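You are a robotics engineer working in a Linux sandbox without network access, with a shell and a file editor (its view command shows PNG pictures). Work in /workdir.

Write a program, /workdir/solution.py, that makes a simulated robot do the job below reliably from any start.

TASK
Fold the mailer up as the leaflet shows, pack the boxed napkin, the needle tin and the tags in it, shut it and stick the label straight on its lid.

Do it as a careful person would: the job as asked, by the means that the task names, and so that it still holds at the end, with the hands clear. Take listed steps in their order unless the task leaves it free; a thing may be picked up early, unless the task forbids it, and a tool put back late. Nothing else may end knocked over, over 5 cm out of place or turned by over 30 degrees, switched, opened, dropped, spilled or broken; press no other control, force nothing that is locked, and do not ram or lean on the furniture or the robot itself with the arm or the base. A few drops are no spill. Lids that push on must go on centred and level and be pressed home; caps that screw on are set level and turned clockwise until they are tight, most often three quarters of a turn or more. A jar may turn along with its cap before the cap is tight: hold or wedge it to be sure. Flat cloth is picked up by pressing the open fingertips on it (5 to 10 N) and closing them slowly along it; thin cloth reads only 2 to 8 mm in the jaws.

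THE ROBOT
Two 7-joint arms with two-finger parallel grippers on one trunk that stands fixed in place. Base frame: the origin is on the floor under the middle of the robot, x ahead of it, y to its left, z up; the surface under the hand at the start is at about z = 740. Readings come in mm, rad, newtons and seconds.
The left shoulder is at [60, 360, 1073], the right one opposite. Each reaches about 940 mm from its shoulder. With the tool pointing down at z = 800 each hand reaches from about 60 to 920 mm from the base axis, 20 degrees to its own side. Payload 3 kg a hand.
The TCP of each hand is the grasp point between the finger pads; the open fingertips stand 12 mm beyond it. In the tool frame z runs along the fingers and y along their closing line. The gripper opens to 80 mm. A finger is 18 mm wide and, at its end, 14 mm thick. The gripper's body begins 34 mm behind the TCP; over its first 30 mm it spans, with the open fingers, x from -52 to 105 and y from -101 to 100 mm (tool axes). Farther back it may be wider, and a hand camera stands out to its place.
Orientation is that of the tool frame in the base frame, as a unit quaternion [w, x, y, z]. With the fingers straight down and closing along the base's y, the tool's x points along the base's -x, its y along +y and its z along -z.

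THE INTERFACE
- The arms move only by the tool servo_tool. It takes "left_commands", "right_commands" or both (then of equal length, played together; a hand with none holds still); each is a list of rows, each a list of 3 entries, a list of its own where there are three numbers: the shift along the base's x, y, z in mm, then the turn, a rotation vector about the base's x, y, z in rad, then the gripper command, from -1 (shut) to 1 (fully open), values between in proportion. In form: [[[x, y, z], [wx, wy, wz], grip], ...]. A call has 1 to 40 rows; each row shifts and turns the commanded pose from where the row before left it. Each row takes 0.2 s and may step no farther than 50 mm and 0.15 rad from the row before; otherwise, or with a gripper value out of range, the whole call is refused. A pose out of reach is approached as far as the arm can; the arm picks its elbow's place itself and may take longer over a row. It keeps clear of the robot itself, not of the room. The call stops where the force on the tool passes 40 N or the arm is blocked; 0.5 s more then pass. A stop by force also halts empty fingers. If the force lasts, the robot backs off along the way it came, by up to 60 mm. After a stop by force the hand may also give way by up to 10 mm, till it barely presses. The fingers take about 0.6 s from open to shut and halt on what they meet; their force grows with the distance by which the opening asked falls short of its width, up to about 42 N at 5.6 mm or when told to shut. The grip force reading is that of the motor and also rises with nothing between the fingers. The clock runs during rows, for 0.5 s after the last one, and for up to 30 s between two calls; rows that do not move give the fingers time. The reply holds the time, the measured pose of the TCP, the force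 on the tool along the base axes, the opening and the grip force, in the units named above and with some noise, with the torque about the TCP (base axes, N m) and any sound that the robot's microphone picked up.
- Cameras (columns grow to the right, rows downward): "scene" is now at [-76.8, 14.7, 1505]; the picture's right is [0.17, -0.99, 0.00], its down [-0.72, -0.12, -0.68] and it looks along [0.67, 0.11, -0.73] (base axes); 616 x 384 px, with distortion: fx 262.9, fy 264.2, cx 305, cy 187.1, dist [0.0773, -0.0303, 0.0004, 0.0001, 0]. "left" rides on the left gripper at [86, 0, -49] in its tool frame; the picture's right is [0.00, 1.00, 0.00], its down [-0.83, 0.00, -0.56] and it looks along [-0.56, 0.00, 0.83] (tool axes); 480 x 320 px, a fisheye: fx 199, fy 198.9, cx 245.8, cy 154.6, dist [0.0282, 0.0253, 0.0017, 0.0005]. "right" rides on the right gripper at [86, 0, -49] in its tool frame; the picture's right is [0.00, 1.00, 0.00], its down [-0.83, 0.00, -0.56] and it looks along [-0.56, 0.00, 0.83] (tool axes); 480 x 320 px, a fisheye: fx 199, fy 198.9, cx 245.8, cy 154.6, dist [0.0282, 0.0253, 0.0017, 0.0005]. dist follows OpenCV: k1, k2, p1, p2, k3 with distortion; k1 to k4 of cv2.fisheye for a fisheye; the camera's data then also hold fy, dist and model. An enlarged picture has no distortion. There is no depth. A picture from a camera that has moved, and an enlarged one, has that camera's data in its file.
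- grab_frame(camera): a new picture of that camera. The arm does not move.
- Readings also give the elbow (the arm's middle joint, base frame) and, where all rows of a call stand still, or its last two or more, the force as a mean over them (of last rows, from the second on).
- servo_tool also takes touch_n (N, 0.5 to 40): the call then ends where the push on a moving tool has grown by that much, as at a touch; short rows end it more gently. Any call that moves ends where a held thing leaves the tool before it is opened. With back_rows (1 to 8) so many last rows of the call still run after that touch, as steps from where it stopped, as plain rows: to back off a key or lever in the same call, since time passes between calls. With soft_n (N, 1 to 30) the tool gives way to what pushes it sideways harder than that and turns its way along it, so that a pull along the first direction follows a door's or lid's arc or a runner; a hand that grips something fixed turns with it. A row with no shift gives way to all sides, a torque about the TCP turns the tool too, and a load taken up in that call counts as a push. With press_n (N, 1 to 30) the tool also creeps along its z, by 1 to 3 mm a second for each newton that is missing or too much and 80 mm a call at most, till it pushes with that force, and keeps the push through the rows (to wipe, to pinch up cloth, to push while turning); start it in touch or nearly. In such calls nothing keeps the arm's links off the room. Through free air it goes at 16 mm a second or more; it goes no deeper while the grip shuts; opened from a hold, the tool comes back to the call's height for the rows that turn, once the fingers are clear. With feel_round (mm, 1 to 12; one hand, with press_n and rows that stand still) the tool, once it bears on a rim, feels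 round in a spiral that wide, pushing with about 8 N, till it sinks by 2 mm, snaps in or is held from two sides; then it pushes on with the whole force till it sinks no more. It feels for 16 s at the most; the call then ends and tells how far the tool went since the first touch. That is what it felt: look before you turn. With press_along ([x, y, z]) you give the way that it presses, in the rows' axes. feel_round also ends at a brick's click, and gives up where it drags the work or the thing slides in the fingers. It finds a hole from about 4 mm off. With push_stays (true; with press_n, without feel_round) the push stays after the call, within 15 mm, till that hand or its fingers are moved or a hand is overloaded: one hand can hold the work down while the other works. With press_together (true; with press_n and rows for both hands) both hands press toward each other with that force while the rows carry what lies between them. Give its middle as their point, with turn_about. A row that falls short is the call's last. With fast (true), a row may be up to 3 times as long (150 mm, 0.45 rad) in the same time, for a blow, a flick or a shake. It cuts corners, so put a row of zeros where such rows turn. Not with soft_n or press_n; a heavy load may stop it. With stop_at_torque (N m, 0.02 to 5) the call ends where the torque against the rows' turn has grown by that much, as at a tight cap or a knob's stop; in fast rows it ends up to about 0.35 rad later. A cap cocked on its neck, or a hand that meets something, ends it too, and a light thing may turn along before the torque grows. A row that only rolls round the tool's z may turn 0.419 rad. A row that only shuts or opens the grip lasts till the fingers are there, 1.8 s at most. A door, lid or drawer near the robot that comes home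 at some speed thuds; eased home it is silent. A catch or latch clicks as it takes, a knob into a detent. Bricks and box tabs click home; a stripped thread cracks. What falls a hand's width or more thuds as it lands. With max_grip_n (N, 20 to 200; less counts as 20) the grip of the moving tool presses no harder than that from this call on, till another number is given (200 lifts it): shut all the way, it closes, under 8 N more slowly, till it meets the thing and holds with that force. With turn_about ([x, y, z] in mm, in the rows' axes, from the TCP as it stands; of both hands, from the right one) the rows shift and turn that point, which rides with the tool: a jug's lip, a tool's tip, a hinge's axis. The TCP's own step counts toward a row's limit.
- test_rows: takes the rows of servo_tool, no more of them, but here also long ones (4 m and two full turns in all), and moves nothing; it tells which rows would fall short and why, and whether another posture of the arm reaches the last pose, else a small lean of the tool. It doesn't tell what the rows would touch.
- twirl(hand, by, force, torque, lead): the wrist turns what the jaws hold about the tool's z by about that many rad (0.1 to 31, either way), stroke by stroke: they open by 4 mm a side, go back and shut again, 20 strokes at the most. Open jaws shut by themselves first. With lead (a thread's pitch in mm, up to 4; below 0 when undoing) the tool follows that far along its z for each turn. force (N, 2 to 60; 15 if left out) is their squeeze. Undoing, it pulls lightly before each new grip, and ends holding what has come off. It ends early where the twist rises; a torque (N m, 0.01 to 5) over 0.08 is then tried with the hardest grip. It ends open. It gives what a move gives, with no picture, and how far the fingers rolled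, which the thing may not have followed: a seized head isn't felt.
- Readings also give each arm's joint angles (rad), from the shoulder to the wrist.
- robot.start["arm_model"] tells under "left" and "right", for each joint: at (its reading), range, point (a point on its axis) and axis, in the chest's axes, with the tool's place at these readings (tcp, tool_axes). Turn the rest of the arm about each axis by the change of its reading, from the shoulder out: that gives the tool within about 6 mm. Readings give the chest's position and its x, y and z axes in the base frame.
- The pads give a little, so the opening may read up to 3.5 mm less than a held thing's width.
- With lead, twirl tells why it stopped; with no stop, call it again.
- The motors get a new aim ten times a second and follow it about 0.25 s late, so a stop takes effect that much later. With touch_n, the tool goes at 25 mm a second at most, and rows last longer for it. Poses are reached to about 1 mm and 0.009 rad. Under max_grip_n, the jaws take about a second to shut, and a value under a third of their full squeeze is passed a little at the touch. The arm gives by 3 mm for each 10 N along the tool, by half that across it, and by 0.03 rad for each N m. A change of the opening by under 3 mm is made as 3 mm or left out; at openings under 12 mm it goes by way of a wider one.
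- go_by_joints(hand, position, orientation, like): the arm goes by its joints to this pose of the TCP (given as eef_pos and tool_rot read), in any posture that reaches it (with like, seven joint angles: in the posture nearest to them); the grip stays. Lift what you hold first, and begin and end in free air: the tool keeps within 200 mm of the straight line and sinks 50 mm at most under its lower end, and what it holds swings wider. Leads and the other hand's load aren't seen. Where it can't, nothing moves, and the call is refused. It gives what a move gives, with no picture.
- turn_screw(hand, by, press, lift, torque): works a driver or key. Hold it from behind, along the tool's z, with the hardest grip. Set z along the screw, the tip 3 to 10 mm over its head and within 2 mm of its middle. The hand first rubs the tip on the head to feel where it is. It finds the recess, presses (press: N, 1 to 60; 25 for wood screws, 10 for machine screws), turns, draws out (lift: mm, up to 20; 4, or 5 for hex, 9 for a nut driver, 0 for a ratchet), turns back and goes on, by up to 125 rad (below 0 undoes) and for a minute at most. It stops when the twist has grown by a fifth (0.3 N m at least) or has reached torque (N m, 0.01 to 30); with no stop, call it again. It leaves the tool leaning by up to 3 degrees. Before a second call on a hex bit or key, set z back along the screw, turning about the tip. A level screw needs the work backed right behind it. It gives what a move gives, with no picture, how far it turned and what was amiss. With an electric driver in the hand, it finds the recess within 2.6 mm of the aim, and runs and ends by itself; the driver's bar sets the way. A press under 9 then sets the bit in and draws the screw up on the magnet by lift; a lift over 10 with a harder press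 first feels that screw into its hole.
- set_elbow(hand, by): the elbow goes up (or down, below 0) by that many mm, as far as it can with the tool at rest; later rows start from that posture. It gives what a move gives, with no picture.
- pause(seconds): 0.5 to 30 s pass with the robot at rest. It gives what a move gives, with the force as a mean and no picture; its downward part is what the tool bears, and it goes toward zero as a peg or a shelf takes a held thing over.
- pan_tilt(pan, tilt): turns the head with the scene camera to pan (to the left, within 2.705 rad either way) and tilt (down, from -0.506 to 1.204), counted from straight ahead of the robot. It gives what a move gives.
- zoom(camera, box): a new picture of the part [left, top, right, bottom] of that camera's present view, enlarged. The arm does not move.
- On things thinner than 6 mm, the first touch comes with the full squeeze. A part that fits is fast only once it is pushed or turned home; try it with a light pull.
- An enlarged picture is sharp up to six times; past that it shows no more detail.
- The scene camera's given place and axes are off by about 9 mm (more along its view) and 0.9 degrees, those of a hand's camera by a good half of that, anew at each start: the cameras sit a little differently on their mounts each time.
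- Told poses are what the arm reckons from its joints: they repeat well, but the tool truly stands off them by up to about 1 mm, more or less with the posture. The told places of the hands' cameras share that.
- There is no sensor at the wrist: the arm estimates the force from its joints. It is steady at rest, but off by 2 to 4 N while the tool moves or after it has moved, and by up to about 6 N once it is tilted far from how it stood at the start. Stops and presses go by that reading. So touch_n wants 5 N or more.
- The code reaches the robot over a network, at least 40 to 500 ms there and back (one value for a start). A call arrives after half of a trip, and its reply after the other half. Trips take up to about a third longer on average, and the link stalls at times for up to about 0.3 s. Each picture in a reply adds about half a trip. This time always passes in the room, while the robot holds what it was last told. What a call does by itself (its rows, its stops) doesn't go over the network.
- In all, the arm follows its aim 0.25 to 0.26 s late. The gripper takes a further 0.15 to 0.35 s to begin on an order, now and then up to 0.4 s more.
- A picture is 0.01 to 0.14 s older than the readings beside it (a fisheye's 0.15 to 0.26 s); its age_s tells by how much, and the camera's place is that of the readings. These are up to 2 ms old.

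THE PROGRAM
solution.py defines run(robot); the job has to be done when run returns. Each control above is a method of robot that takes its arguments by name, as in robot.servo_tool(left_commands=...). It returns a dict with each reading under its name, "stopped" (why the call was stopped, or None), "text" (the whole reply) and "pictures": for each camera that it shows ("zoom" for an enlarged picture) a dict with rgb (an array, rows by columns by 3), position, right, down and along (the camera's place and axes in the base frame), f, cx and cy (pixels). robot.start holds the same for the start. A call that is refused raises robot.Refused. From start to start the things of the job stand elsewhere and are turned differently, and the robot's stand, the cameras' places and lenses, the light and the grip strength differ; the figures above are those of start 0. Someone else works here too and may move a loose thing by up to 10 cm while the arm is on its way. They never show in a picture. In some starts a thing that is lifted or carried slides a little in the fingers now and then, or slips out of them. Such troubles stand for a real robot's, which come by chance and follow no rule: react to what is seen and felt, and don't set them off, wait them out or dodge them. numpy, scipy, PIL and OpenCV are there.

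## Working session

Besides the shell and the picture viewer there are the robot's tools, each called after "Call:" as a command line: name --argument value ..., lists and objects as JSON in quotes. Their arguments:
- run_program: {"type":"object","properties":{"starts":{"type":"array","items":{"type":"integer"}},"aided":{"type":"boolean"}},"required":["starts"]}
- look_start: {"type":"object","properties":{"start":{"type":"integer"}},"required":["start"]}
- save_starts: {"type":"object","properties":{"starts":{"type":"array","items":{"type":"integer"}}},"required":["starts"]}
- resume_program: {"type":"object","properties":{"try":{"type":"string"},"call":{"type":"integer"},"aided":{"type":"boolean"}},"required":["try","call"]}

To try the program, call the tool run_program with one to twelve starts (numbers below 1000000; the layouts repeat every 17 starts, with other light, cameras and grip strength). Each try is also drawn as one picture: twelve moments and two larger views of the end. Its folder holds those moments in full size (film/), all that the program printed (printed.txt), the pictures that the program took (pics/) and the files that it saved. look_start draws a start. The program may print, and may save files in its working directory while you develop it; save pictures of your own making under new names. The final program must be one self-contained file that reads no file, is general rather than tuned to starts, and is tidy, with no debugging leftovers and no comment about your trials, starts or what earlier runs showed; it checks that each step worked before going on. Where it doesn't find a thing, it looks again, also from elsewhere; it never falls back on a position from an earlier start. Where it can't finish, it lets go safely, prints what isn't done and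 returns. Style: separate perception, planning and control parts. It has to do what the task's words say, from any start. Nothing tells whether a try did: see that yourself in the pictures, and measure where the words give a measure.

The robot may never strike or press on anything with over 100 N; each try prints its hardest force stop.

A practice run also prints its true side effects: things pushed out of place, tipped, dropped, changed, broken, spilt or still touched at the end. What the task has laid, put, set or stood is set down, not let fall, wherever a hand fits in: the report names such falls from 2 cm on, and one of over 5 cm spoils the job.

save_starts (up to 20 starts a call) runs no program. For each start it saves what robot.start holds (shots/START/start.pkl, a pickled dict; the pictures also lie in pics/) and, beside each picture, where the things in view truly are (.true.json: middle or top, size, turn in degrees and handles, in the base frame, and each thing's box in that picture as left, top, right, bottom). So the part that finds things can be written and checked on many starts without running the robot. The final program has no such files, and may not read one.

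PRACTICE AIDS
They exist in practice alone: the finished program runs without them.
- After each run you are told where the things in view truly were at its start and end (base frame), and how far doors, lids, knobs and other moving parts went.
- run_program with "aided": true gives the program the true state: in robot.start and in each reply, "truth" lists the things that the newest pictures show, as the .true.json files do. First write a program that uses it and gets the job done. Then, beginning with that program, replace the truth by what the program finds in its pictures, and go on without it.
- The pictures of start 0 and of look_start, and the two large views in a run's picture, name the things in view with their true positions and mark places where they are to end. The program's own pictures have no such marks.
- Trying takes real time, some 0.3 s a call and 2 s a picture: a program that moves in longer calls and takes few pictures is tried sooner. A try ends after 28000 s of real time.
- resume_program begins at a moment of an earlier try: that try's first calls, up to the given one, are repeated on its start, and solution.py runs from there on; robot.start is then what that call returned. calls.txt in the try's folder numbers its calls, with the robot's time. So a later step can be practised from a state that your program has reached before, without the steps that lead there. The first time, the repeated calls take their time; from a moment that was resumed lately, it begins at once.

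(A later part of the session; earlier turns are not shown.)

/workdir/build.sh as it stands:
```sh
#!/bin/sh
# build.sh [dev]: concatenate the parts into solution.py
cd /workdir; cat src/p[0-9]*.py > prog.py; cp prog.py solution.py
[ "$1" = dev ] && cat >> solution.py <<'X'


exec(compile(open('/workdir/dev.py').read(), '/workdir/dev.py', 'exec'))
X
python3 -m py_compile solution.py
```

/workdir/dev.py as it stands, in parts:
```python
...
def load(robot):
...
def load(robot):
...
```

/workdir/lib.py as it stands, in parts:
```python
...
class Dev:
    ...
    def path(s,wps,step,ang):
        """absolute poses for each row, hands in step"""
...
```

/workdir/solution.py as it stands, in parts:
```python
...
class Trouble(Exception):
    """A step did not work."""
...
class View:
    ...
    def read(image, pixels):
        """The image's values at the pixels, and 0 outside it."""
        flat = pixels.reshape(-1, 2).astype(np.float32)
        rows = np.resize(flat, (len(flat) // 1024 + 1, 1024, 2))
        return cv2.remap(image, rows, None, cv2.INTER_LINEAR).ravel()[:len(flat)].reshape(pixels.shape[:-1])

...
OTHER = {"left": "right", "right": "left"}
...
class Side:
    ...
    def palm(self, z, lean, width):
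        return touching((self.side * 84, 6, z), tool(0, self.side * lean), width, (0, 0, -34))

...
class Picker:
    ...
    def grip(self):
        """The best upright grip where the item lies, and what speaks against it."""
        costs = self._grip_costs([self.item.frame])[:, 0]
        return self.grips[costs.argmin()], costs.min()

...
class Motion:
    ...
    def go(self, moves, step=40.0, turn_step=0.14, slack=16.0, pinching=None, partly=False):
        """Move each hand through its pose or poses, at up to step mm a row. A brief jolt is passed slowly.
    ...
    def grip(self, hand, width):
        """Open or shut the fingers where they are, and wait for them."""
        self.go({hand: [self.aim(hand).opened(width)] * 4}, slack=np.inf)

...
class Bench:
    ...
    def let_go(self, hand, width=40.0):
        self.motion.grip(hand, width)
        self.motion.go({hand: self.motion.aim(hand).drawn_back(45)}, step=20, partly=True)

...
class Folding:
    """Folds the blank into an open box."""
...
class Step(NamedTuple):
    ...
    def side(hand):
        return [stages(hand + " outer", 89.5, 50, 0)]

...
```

View /workdir/view/a.png

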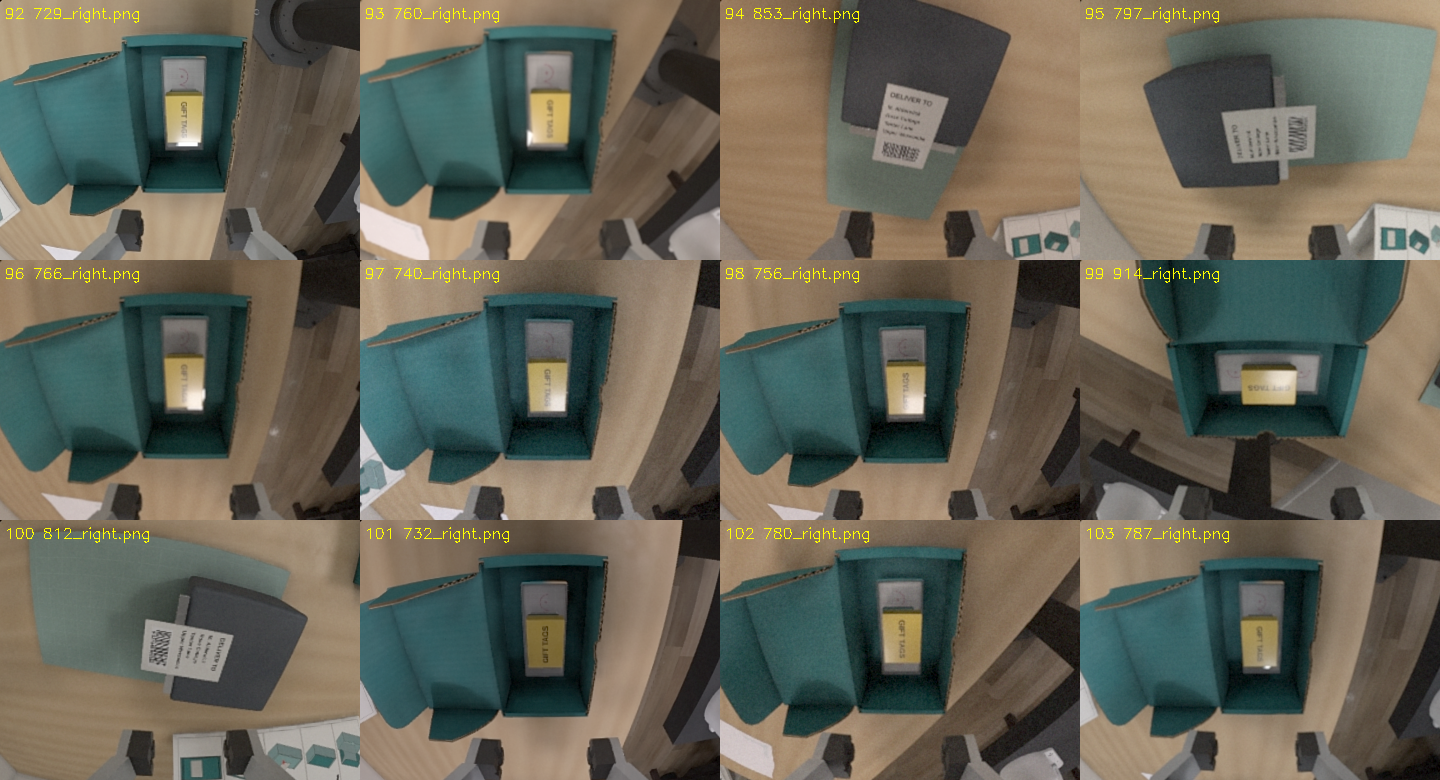

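View /workdir/view/s.png

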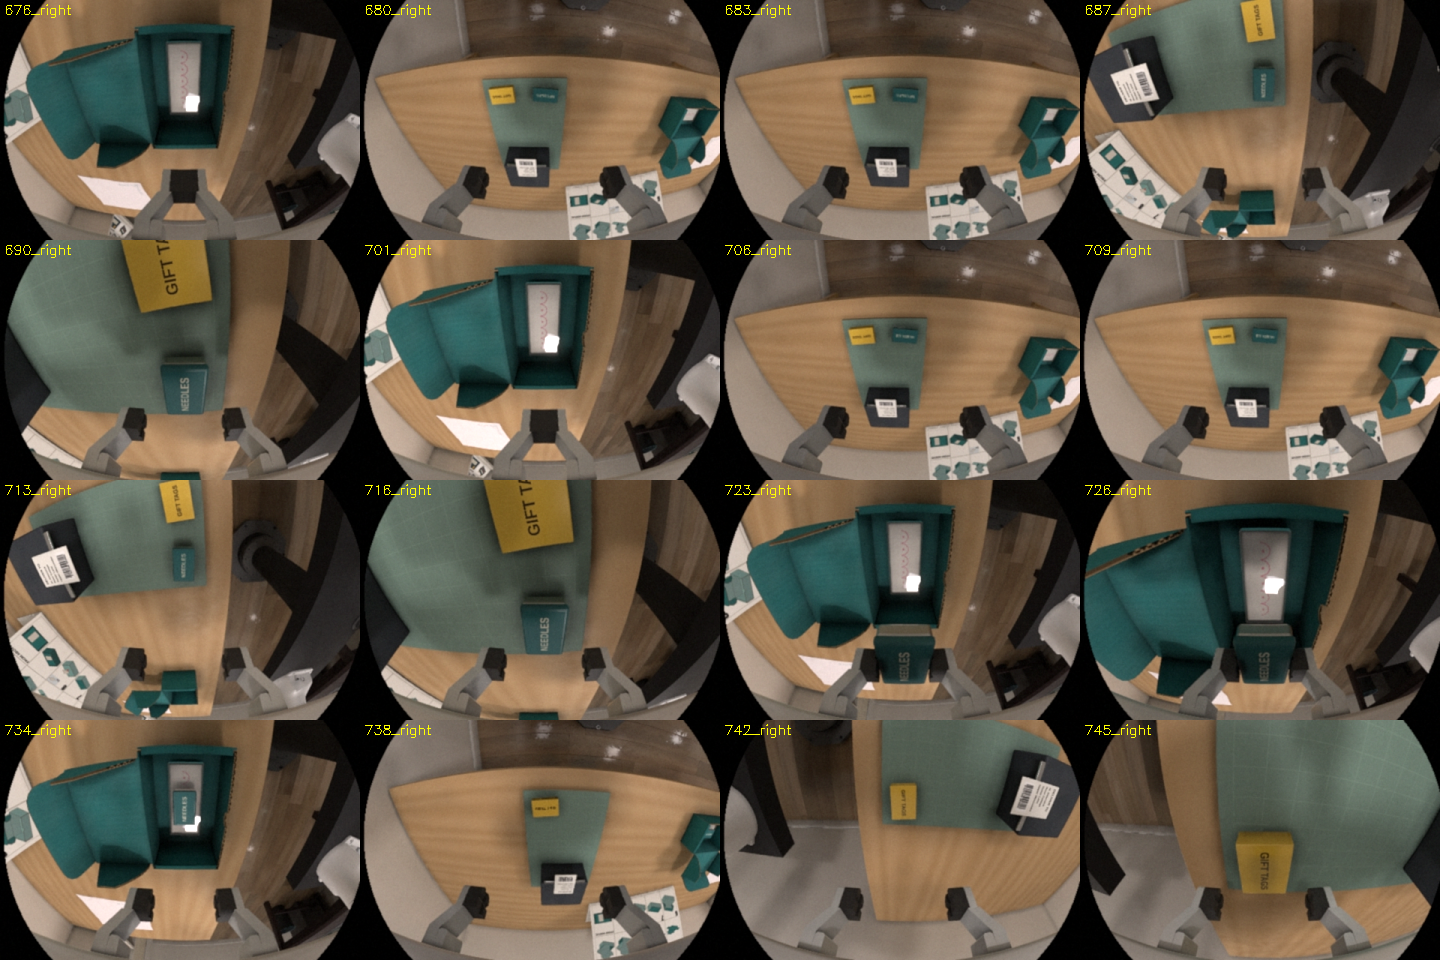

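```bash
cd /workdir; python3 - <<'E'
import glob,os,cv2,json,numpy as np
def pics(n): return sorted(glob.glob(f'runs/121_start{n}/pics/*.png'),key=lambda f:int(os.path.basename(f).split('_')[0]))
tiles=[]
for n in range(92,104):
    P=pics(n); k=lambda p:int(os.path.basename(p).split('_')[0])
    solo=[p for i,p in enumerate(P) if i>len(P)-60 and p.endswith('right.png') and not (P[i-1].endswith('left.png') and k(p)-k(P[i-1])==1)]
    over=[p for p in solo if (lambda j:j['position'][1]>60 and j['position'][2]>940)(json.load(open(p[:-4]+'.json')))]
    for p in (over[-3],over[-1]):
        im=cv2.imread(p); im=(255*(im/255.)**0.7).astype('uint8')[0:230,120:360].copy(); cv2.putText(im,f'{n} {k(p)}',(4,18),0,0.5,(0,255,255),1); tiles.append(im)
cv2.imwrite('view/a.png',np.vstack([np.hstack(tiles[i:i+6]) for i in range(0,24,6)]))
E
cat > fault.py <<'E'

N={'press':0,'change':0,'right':0}
_pt,_ch,_ri=Folding._press_tab,Folding._change_hold,Folding._roll_in
def pt(self,hand,side):
    if hand=='left' and N['press']<2 and N['press']==N['change']:
        N['press']+=1; self.motion.go({hand:side.palm(75,-2,0)},step=1,turn_step=0.02); self.motion.grip(hand,8); self.motion.go({hand:side.palm(70,-2,8)},step=2); return
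    _pt(self,hand,side)
def ch(self,hand,side):
    N['change']+=1
    if N['change']==1:
        self.bench.let_go(OTHER[hand]); raise Trouble('injected fault, holder off')
    _ch(self,hand,side)
def ri(self,hand,side):
    _ri(self,hand,side)
    if hand=='right' and not N['right']:
        N['right']=1; raise Trouble('injected fault, holder on')
Folding._press_tab,Folding._change_hold,Folding._roll_in=pt,ch,ri
E
echo '{"stop":"right_side"}' > cfg.json; ./build.sh dev; cat fault.py >> solution.py; python3 -m py_compile solution.py
```

```text
(no output)
```

View /workdir/view/a.png

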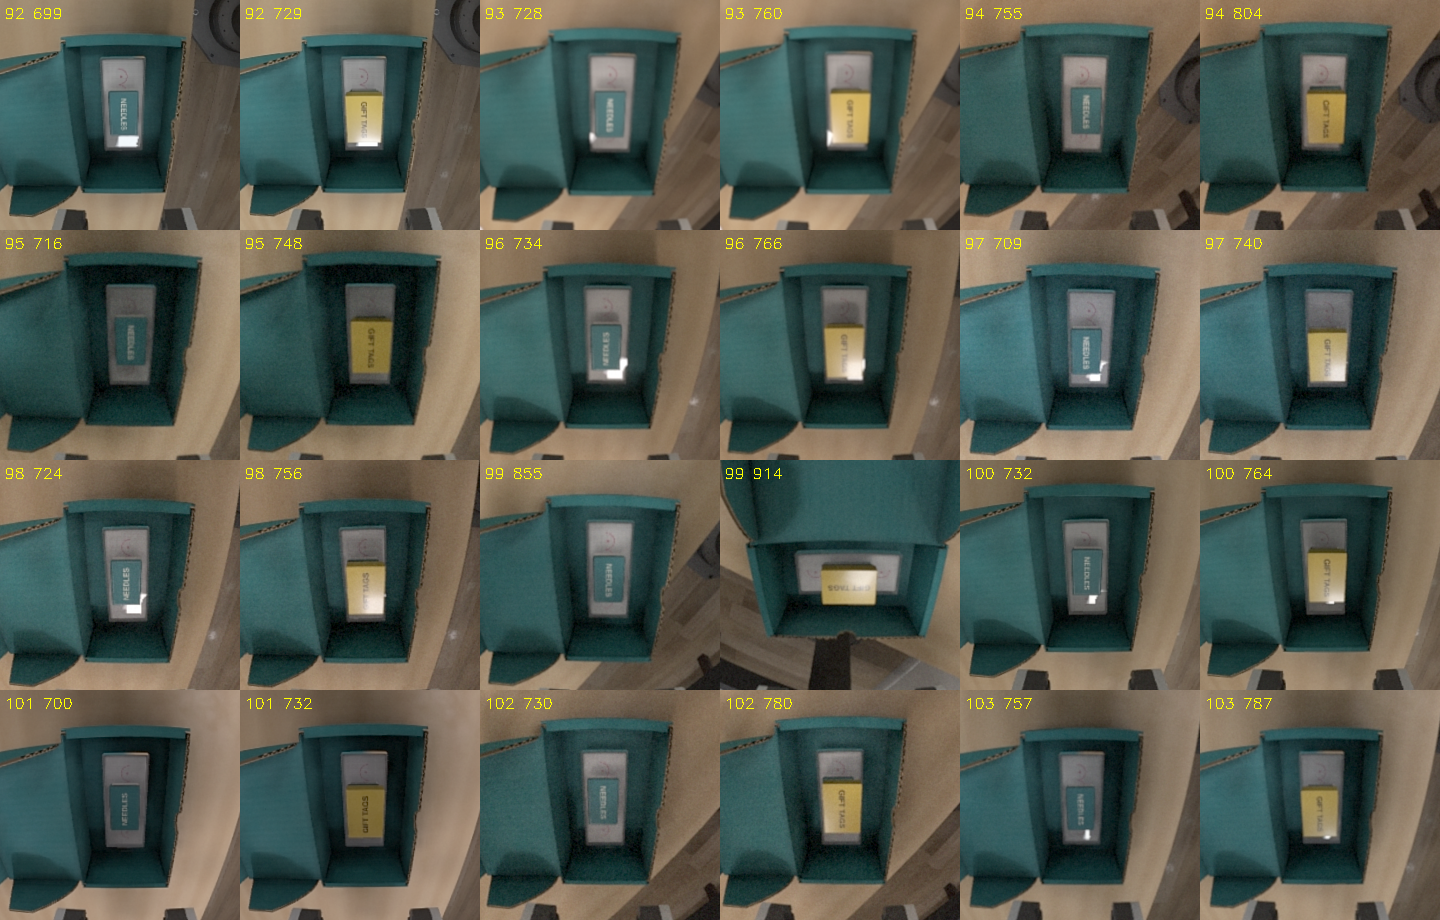

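Call:
run_program --starts '[83,46]' --aided true

```text
start 83: the program ran to its end; ended at 1143 s after 665 calls; force stops 1, the hardest at 40 N; side effects: none; picture: runs/122_start83/film.png
truly, at the start (base frame, mm): mailer middle [498.0, 267.0, 741.0], turned -35.0 degrees; boxed napkin middle [609.0, -213.0, 754.0], turned -9.0 degrees; mailer inside top [500.0, 270.0, 743.0], turned -35.0 degrees; needle tin middle [547.0, -283.0, 754.0], turned -16.0 degrees; tags middle [641.0, -300.0, 754.0], turned -7.0 degrees; label middle [626.0, -119.0, 821.0], turned -11.0 degrees; mailer right back ear middle [634.0, 274.0, 741.0], turned to 0.0 degrees (shut 90.0, open 0.0); mailer right outer wall middle [598.0, 198.0, 741.0], turned to -0.0 degrees (shut 90.0, open 0.0); mailer back wall middle [546.0, 336.0, 741.0], turned to -0.0 degrees (shut 90.0, open 0.0); mailer right wall top middle [627.0, 178.0, 741.0], turned to -0.0 degrees (shut 90.0, open 0.0); mailer right front ear middle [540.0, 138.0, 741.0], turned to -0.0 degrees (shut 90.0, open 0.0); mailer right inner wall middle [656.0, 158.0, 741.0], turned to -0.0 degrees (shut 90.0, open 0.0); mailer right lid wing middle [676.0, 347.0, 741.0], turned to 0.0 degrees (shut 90.0, open 0.0); mailer front wall middle [451.0, 198.0, 741.0], turned to 0.0 degrees (shut 90.0, open 0.0); mailer lid middle [593.0, 404.0, 741.0], turned to -0.0 degrees (shut 90.0, open 0.0); order board middle [617.0, -169.0, 743.0], turned -11.0 degrees
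truly, at the end (base frame, mm): mailer middle [522.0, 213.0, 741.0], turned -92.0 degrees; boxed napkin middle [611.0, -216.0, 754.0], turned -8.0 degrees; mailer inside top [526.0, 213.0, 743.0], turned -92.0 degrees; needle tin middle [550.0, -287.0, 754.0], turned -15.0 degrees; tags middle [645.0, -303.0, 754.0], turned -6.0 degrees; label middle [627.0, -122.0, 821.0], turned -10.0 degrees; mailer right wall top middle [518.0, 128.0, 807.0], turned to 90.1 degrees (shut 90.0, open 0.0); mailer left wall top middle [525.0, 298.0, 806.0], turned to 92.0 degrees (shut 90.0, open 0.0); mailer right lid wing middle [620.0, 130.0, 831.0], turned to 85.9 degrees (shut 90.0, open 0.0); mailer right inner wall middle [518.0, 132.0, 775.0], turned to 89.3 degrees (shut 90.0, open 0.0); mailer right outer wall middle [518.0, 125.0, 774.0], turned to 89.6 degrees (shut 90.0, open 0.0); mailer right front ear middle [490.0, 129.0, 772.0], turned to 89.5 degrees (shut 90.0, open 0.0); mailer left inner wall middle [525.0, 295.0, 775.0], turned to 87.3 degrees (shut 90.0, open 0.0); mailer left outer wall middle [525.0, 302.0, 774.0], turned to 89.6 degrees (shut 90.0, open 0.0); mailer front wall middle [470.0, 215.0, 774.0], turned to 90.5 degrees (shut 90.0, open 0.0); mailer lid middle [624.0, 209.0, 807.0], turned to -88.6 degrees (shut 90.0, open 0.0)
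truly, parts that move: mailer right back ear turns from 90 (shut) to 0 (open) degrees: 0 at the start, -15.4 to 152.8 on the way, 89.4 at the end; mailer right outer wall turns from 90 (shut) to 0 (open) degrees: -0 at the start, -0.9 to 90.5 on the way, 89.6 at the end; mailer back wall turns from 90 (shut) to 0 (open) degrees: -0 at the start, -0.2 to 149.1 on the way, 88.7 at the end; mailer right wall top turns from 90 (shut) to 0 (open) degrees: -0 at the start, -1 to 92.7 on the way, 90.1 at the end; mailer right front ear turns from 90 (shut) to 0 (open) degrees: -0 at the start, -52 to 159.8 on the way, 89.5 at the end; mailer right inner wall turns from 90 (shut) to 0 (open) degrees: -0 at the start, -27.2 to 154.5 on the way, 89.3 at the end; mailer right lid wing turns from 90 (shut) to 0 (open) degrees: 0 at the start, 0 to 172 on the way, 85.9 at the end; mailer front wall turns from 90 (shut) to 0 (open) degrees: 0 at the start, 0 to 153.9 on the way, 90.5 at the end
Trying to lock the left wall: injected fault, holder off.
Trying to lock the right wall: injected fault, holder on.
end r1272 F90.5 B88.7 L-88 T66 lo90 lt92 li87 lfe90 lbe89 lw90 ro90 rt90 ri89 rfe90 rbe89 rw86  M(1,-1,1)0.3

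start 46: the program ran to its end; ended at 1121 s after 627 calls; force stops 1, the hardest at 40 N; side effects: none; picture: runs/122_start46/film.png
truly, at the start (base frame, mm): mailer middle [501.0, 173.0, 741.0], turned -141.0 degrees; boxed napkin middle [624.0, -205.0, 754.0], turned 180.0 degrees; mailer inside top [504.0, 170.0, 743.0], turned -141.0 degrees; needle tin middle [675.0, -127.0, 754.0], turned 173.0 degrees; tags middle [579.0, -123.0, 754.0], turned -178.0 degrees; label middle [621.0, -300.0, 821.0], turned 178.0 degrees; mailer front wall middle [448.0, 238.0, 741.0], turned to 0.0 degrees (shut 90.0, open 0.0); mailer left front ear middle [532.0, 305.0, 741.0], turned to -0.0 degrees (shut 90.0, open 0.0); mailer left outer wall middle [595.0, 250.0, 741.0], turned to -0.0 degrees (shut 90.0, open 0.0); label feeder middle [619.0, -346.0, 783.0], turned 178.0 degrees; mailer back wall middle [555.0, 108.0, 741.0], turned to -0.0 degrees (shut 90.0, open 0.0); mailer left wall top middle [623.0, 273.0, 741.0], turned to -0.0 degrees (shut 90.0, open 0.0); order board middle [622.0, -250.0, 743.0], turned 178.0 degrees; mailer right front ear middle [366.0, 169.0, 741.0], turned to -0.0 degrees (shut 90.0, open 0.0); mailer left back ear middle [637.0, 178.0, 741.0], turned to 0.0 degrees (shut 90.0, open 0.0); mailer right outer wall middle [408.0, 97.0, 741.0], turned to -0.0 degrees (shut 90.0, open 0.0)
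truly, at the end (base frame, mm): mailer middle [524.0, 217.0, 741.0], turned -89.0 degrees; boxed napkin middle [624.0, -205.0, 754.0], turned 180.0 degrees; mailer inside top [528.0, 218.0, 743.0], turned -89.0 degrees; needle tin middle [675.0, -127.0, 754.0], turned 173.0 degrees; tags middle [579.0, -123.0, 754.0], turned -178.0 degrees; label middle [621.0, -300.0, 821.0], turned 178.0 degrees; mailer right wall top middle [525.0, 132.0, 807.0], turned to 88.5 degrees (shut 90.0, open 0.0); mailer left wall top middle [523.0, 303.0, 806.0], turned to 90.6 degrees (shut 90.0, open 0.0); mailer right lid wing middle [627.0, 139.0, 830.0], turned to 84.8 degrees (shut 90.0, open 0.0); mailer right inner wall middle [525.0, 136.0, 775.0], turned to 90.9 degrees (shut 90.0, open 0.0); mailer right outer wall middle [525.0, 129.0, 774.0], turned to 89.6 degrees (shut 90.0, open 0.0); mailer right front ear middle [496.0, 132.0, 772.0], turned to 89.5 degrees (shut 90.0, open 0.0); mailer left inner wall middle [523.0, 299.0, 775.0], turned to 88.8 degrees (shut 90.0, open 0.0); mailer left outer wall middle [523.0, 306.0, 774.0], turned to 89.6 degrees (shut 90.0, open 0.0); mailer front wall middle [473.0, 217.0, 774.0], turned to 90.7 degrees (shut 90.0, open 0.0); mailer lid middle [626.0, 218.0, 806.0], turned to -89.7 degrees (shut 90.0, open 0.0)
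truly, parts that move: mailer front wall turns from 90 (shut) to 0 (open) degrees: 0 at the start, 0 to 153.2 on the way, 90.7 at the end; mailer left front ear turns from 90 (shut) to 0 (open) degrees: -0 at the start, -50 to 164.3 on the way, 89.5 at the end; mailer left outer wall turns from 90 (shut) to 0 (open) degrees: -0 at the start, -2.1 to 90.6 on the way, 89.6 at the end; mailer back wall turns from 90 (shut) to 0 (open) degrees: -0 at the start, -0.1 to 148.7 on the way, 88.5 at the end; mailer left wall top turns from 90 (shut) to 0 (open) degrees: -0 at the start, -0.3 to 93.4 on the way, 90.6 at the end; mailer right front ear turns from 90 (shut) to 0 (open) degrees: -0 at the start, -50 to 169.2 on the way, 89.5 at the end; mailer left back ear turns from 90 (shut) to 0 (open) degrees: 0 at the start, -29.7 to 150.7 on the way, 89.4 at the end; mailer right outer wall turns from 90 (shut) to 0 (open) degrees: -0 at the start, -0.3 to 90.5 on the way, 89.6 at the end
Trying to lock the left wall: injected fault, holder off.
Trying to lock the right wall: injected fault, holder on.
end r1269 F90.7 B88.5 L-88 T66 lo90 lt91 li89 lfe90 lbe89 lw90 ro90 rt88 ri91 rfe90 rbe89 rw85  M(-1,-1,1)0.4
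```

```bash
cd /workdir; cp sol_v3.py solution.py; echo '{}' > cfg.json; for s in 83 46; do echo "--- $s"; awk '/==== begin left_side/{p=1} p' runs/122_start$s/log.txt | grep -E "TROUBLE|click|reach|STOP|LIKE|^== |withdraw|_side:.* w80|_change_hold" | sed -e 's/  */ /g' | cut -c1-210; done
```

```text
--- 83
 TROUBLE ('injected fault, holder off',) ['perform:2476', 'left_side:2157', '_side:2143', '_lock:2117', 'ch:2518'] F90.2 B81 L-90 T67 lo90 lt61 li119 lfe90 lbe90 lw90 rt4 ri86 rfe94 rbe90 rw89
 _side:2145 t848 l at(-85,6,27) lag(1,0,2) F(0,-1,-1) w80 | F90.2 B81 lo65 lt35 li76 lfe90 lbe87 ri86 rfe94 rbe90 M(-10,0,1)-1.2
 withdraw:1820 t849 l at(-84,7,26) lag(1,0,-1) F(0,-1,-1) w80 r at(73,-53,79) lag(0,0,0) F(-2,1,0) w40 | F90.2 B81 lo64 lt36 li77 lfe90 lbe87 ri86 rfe94 rbe90 M(-10,0,1)-1.2
 withdraw:1828 t857 l at(-83,6,176) lag(1,-1,-1) F(2,-2,-2) w80 r at(98,-53,222) lag(0,-1,-1) F(-1,1,2) w40 | F90.1 B79 L-87 lo52 lt34 li63 lfe90 lbe87 lw90 rfe93 M(3,-6,1)0.8
 LIKE reassess:1775 left outer [50] true 52 {'89.5': -3137, '50': 0, '0': -3854}
 LIKE reassess:1775 left outer [50] true 52 {'89.5': -3222, '50': 0, '0': -3777}
 _change_hold:2101 t913 r at(135,60,160) lag(0,0,0) F(-1,-3,1) w49 | F90.4 B79 L-86 lo90 lt60 li120 lfe90 lbe90 lw90 rw89 M(0,1,1)-0.7
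 _change_hold:2103 t915 l at(-87,7,25) lag(-1,1,1) F(-2,0,2) w14 | F90.4 B79 L-86 lo90 lt52 li121 lfe90 lbe90 lw90 rw89 M(-3,2,1)0.3
 ! _press_tab:2093 ['heard: click']
 LIKE confirm:1760 left outer [89.5] true 90 {'89.5': 0, '51': -4076}
 LIKE confirm:1760 left outer [89.5] true 90 {'89.5': 0, '0': -3410}
== left_side t971.5 r1045 m171 (524,206,-88) L-90 T66 lo90 lt93 li86 lfe90 lbe90 lw90 rbe90 rw90 M(-3,3,1)0.3
 TROUBLE ('injected fault, holder on',) ['perform:2476', 'right_side:2160', '_side:2142', 'ri:2523'] F90.8 B88.6 L-89 T66 lo90 lt92 li87 lfe90 lbe89 lw90 ro90 rt35 ri131 rfe90 rbe90 rw90
 _side:2145 t1052 r at(82,5,29) lag(-1,-1,0) F(-3,0,1) w80 | F90.8 lo90 lt92 li87 lfe90 ro86 rt21 ri115 rfe90 rbe90 M(0,1,1)0.2
 withdraw:1820 t1054 l at(-48,-50,46) lag(0,0,0) F(1,0,-1) w3 r at(81,4,30) lag(-1,0,0) F(-2,1,1) w80 | F90.9 lo90 lt92 li87 lfe90 ro86 rt21 ri114 rfe89 rbe90 M(0,1,2)0.2
 withdraw:1828 t1062 l at(-73,-49,185) lag(0,0,-1) F(-1,1,-2) w28 r at(83,4,177) lag(-1,-1,0) F(-1,0,-1) w80 | lo90 lt92 li87 lfe90 ro51 rt15 ri66 rfe89 rbe90 rw90 M(-3,2,1)0.2
 LIKE reassess:1775 right outer [50] true 51 {'89.5': -2320, '50': 0, '0': -2881}
 LIKE reassess:1775 right outer [50] true 51 {'89.5': -2322, '50': 0, '0': -2878}
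 ! _press_tab:2093 ['heard: click']
 LIKE confirm:1760 right outer [89.5] true 90 {'89.5': 0, '51': -5786}
 LIKE confirm:1760 right outer [89.5] true 90 {'89.5': 0, '0': -5234}
== right_side t1142.5 r1271 m171 (523,214,-92) rw86 M(1,-1,1)0.3
--- 46
 STOP _roll_in:2080 stopped in row 8 (left hand): the held thing left the tool; the comman
 TROUBLE ('injected fault, holder off',) ['perform:2476', 'left_side:2157', '_side:2143', '_lock:2117', 'ch:2518'] F90.5 B79 L-90 T67 lo90 lt60 li119 lfe90 lbe90 lw90 rt3 ri87 rfe99 rbe88 rw95
 _side:2145 t835 l at(-86,7,27) lag(-1,1,3) F(0,0,-2) w80 | F90.5 B79 lo66 lt36 li76 lfe90 lbe87 ri87 rfe99 rbe88 M(-13,1,1)-1.1
 withdraw:1820 t836 l at(-88,7,27) lag(-1,0,0) F(1,0,-2) w80 r at(73,-53,79) lag(0,0,0) F(-1,3,-2) w40 | F90.5 B79 lo64 lt37 li76 lfe90 lbe87 ri87 rfe99 rbe88 M(-13,1,1)-1.1
 withdraw:1828 t844 l at(-86,7,178) lag(-1,0,1) F(1,0,-1) w80 r at(99,-52,222) lag(1,0,0) F(1,3,-2) w40 | F90.5 B78 L-87 lo52 lt34 li62 lfe90 lbe87 lw90 rfe99 M(-2,-3,1)0.9
 LIKE reassess:1775 left outer [50] true 52 {'89.5': -3376, '50': 0, '0': -4049}
 LIKE reassess:1775 left outer [50] true 52 {'89.5': -3406, '50': 0, '0': -4004}
 _change_hold:2101 t902 r at(135,60,160) lag(0,0,0) F(0,2,0) w50 | F90.2 B78 L-86 lo90 lt60 li120 lfe90 lbe90 lw90 rw95 M(-1,1,1)-0.8
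 _change_hold:2103 t904 l at(-87,7,26) lag(-1,1,1) F(1,1,1) w14 | F90.2 B78 L-86 lo90 lt53 li121 lfe90 lbe90 lw90 rw95 M(-3,3,1)1.2
 ! _press_tab:2093 ['heard: click']
 LIKE confirm:1760 left outer [89.5] true 90 {'89.5': 0, '51': -3934}
 LIKE confirm:1760 left outer [89.5] true 90 {'89.5': 0, '0': -3214}
== left_side t963.3 r1048 m171 (526,209,-89) L-90 T66 lo90 lt91 li88 lfe90 lbe89 lw90 rbe88 rw90 M(-5,3,1)0.2
 TROUBLE ('injected fault, holder on',) ['perform:2476', 'right_side:2160', '_side:2142', 'ri:2523'] F90.8 B88.5 L-90 T66 lo90 lt91 li88 lfe90 lbe89 lw90 ro90 rt34 ri131 rfe90 rbe90 rw90
 _side:2145 t1024 r at(81,6,29) lag(-1,0,0) F(0,3,0) w80 | F90.9 lo90 lt91 li88 lfe90 ro86 rt22 ri115 rfe90 rbe89 M(0,0,1)0.2
 withdraw:1820 t1026 l at(-49,-50,46) lag(0,0,0) F(1,0,-2) w3 r at(81,6,30) lag(-1,0,0) F(0,3,0) w80 | F90.9 lo90 lt91 li88 lfe90 ro86 rt21 ri114 rfe90 rbe89 M(0,0,1)0.2
 withdraw:1828 t1034 l at(-75,-50,186) lag(-1,-1,0) F(0,2,-3) w28 r at(82,5,177) lag(-1,-1,0) F(-2,2,-2) w80 | lo90 lt91 li88 lfe90 ro51 rt15 ri66 rfe90 rbe88 rw90 M(-3,0,1)0.2
 LIKE reassess:1775 right outer [50] true 51 {'89.5': -2391, '50': 0, '0': -2949}
 LIKE reassess:1775 right outer [50] true 51 {'89.5': -2394, '50': 0, '0': -2938}
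 STOP _lock:2115 stopped in row 3 (right hand): the held thing left the tool; the comma
 ! _press_tab:2093 ['heard: click']
 LIKE confirm:1760 right outer [89.5] true 90 {'89.5': 0, '51': -5819}
 LIKE confirm:1760 right outer [89.5] true 90 {'89.5': 0, '0': -4973}
== right_side t1121.1 r1269 m171 (525,216,-89) rw85 M(-1,-1,1)0.4
```

```bash
cd /workdir && cmp solution.py sol_v3.py && echo "identical to v3" && python3 -c "import ast;ast.parse(open('solution.py').read());print('parses')" && wc -l solution.py && grep -nE "truth|open\(|pickle|imwrite|\.save\(" solution.py || echo "no truth/file use"
```

```text
identical to v3
parses
2504 solution.py
no truth/file use
```

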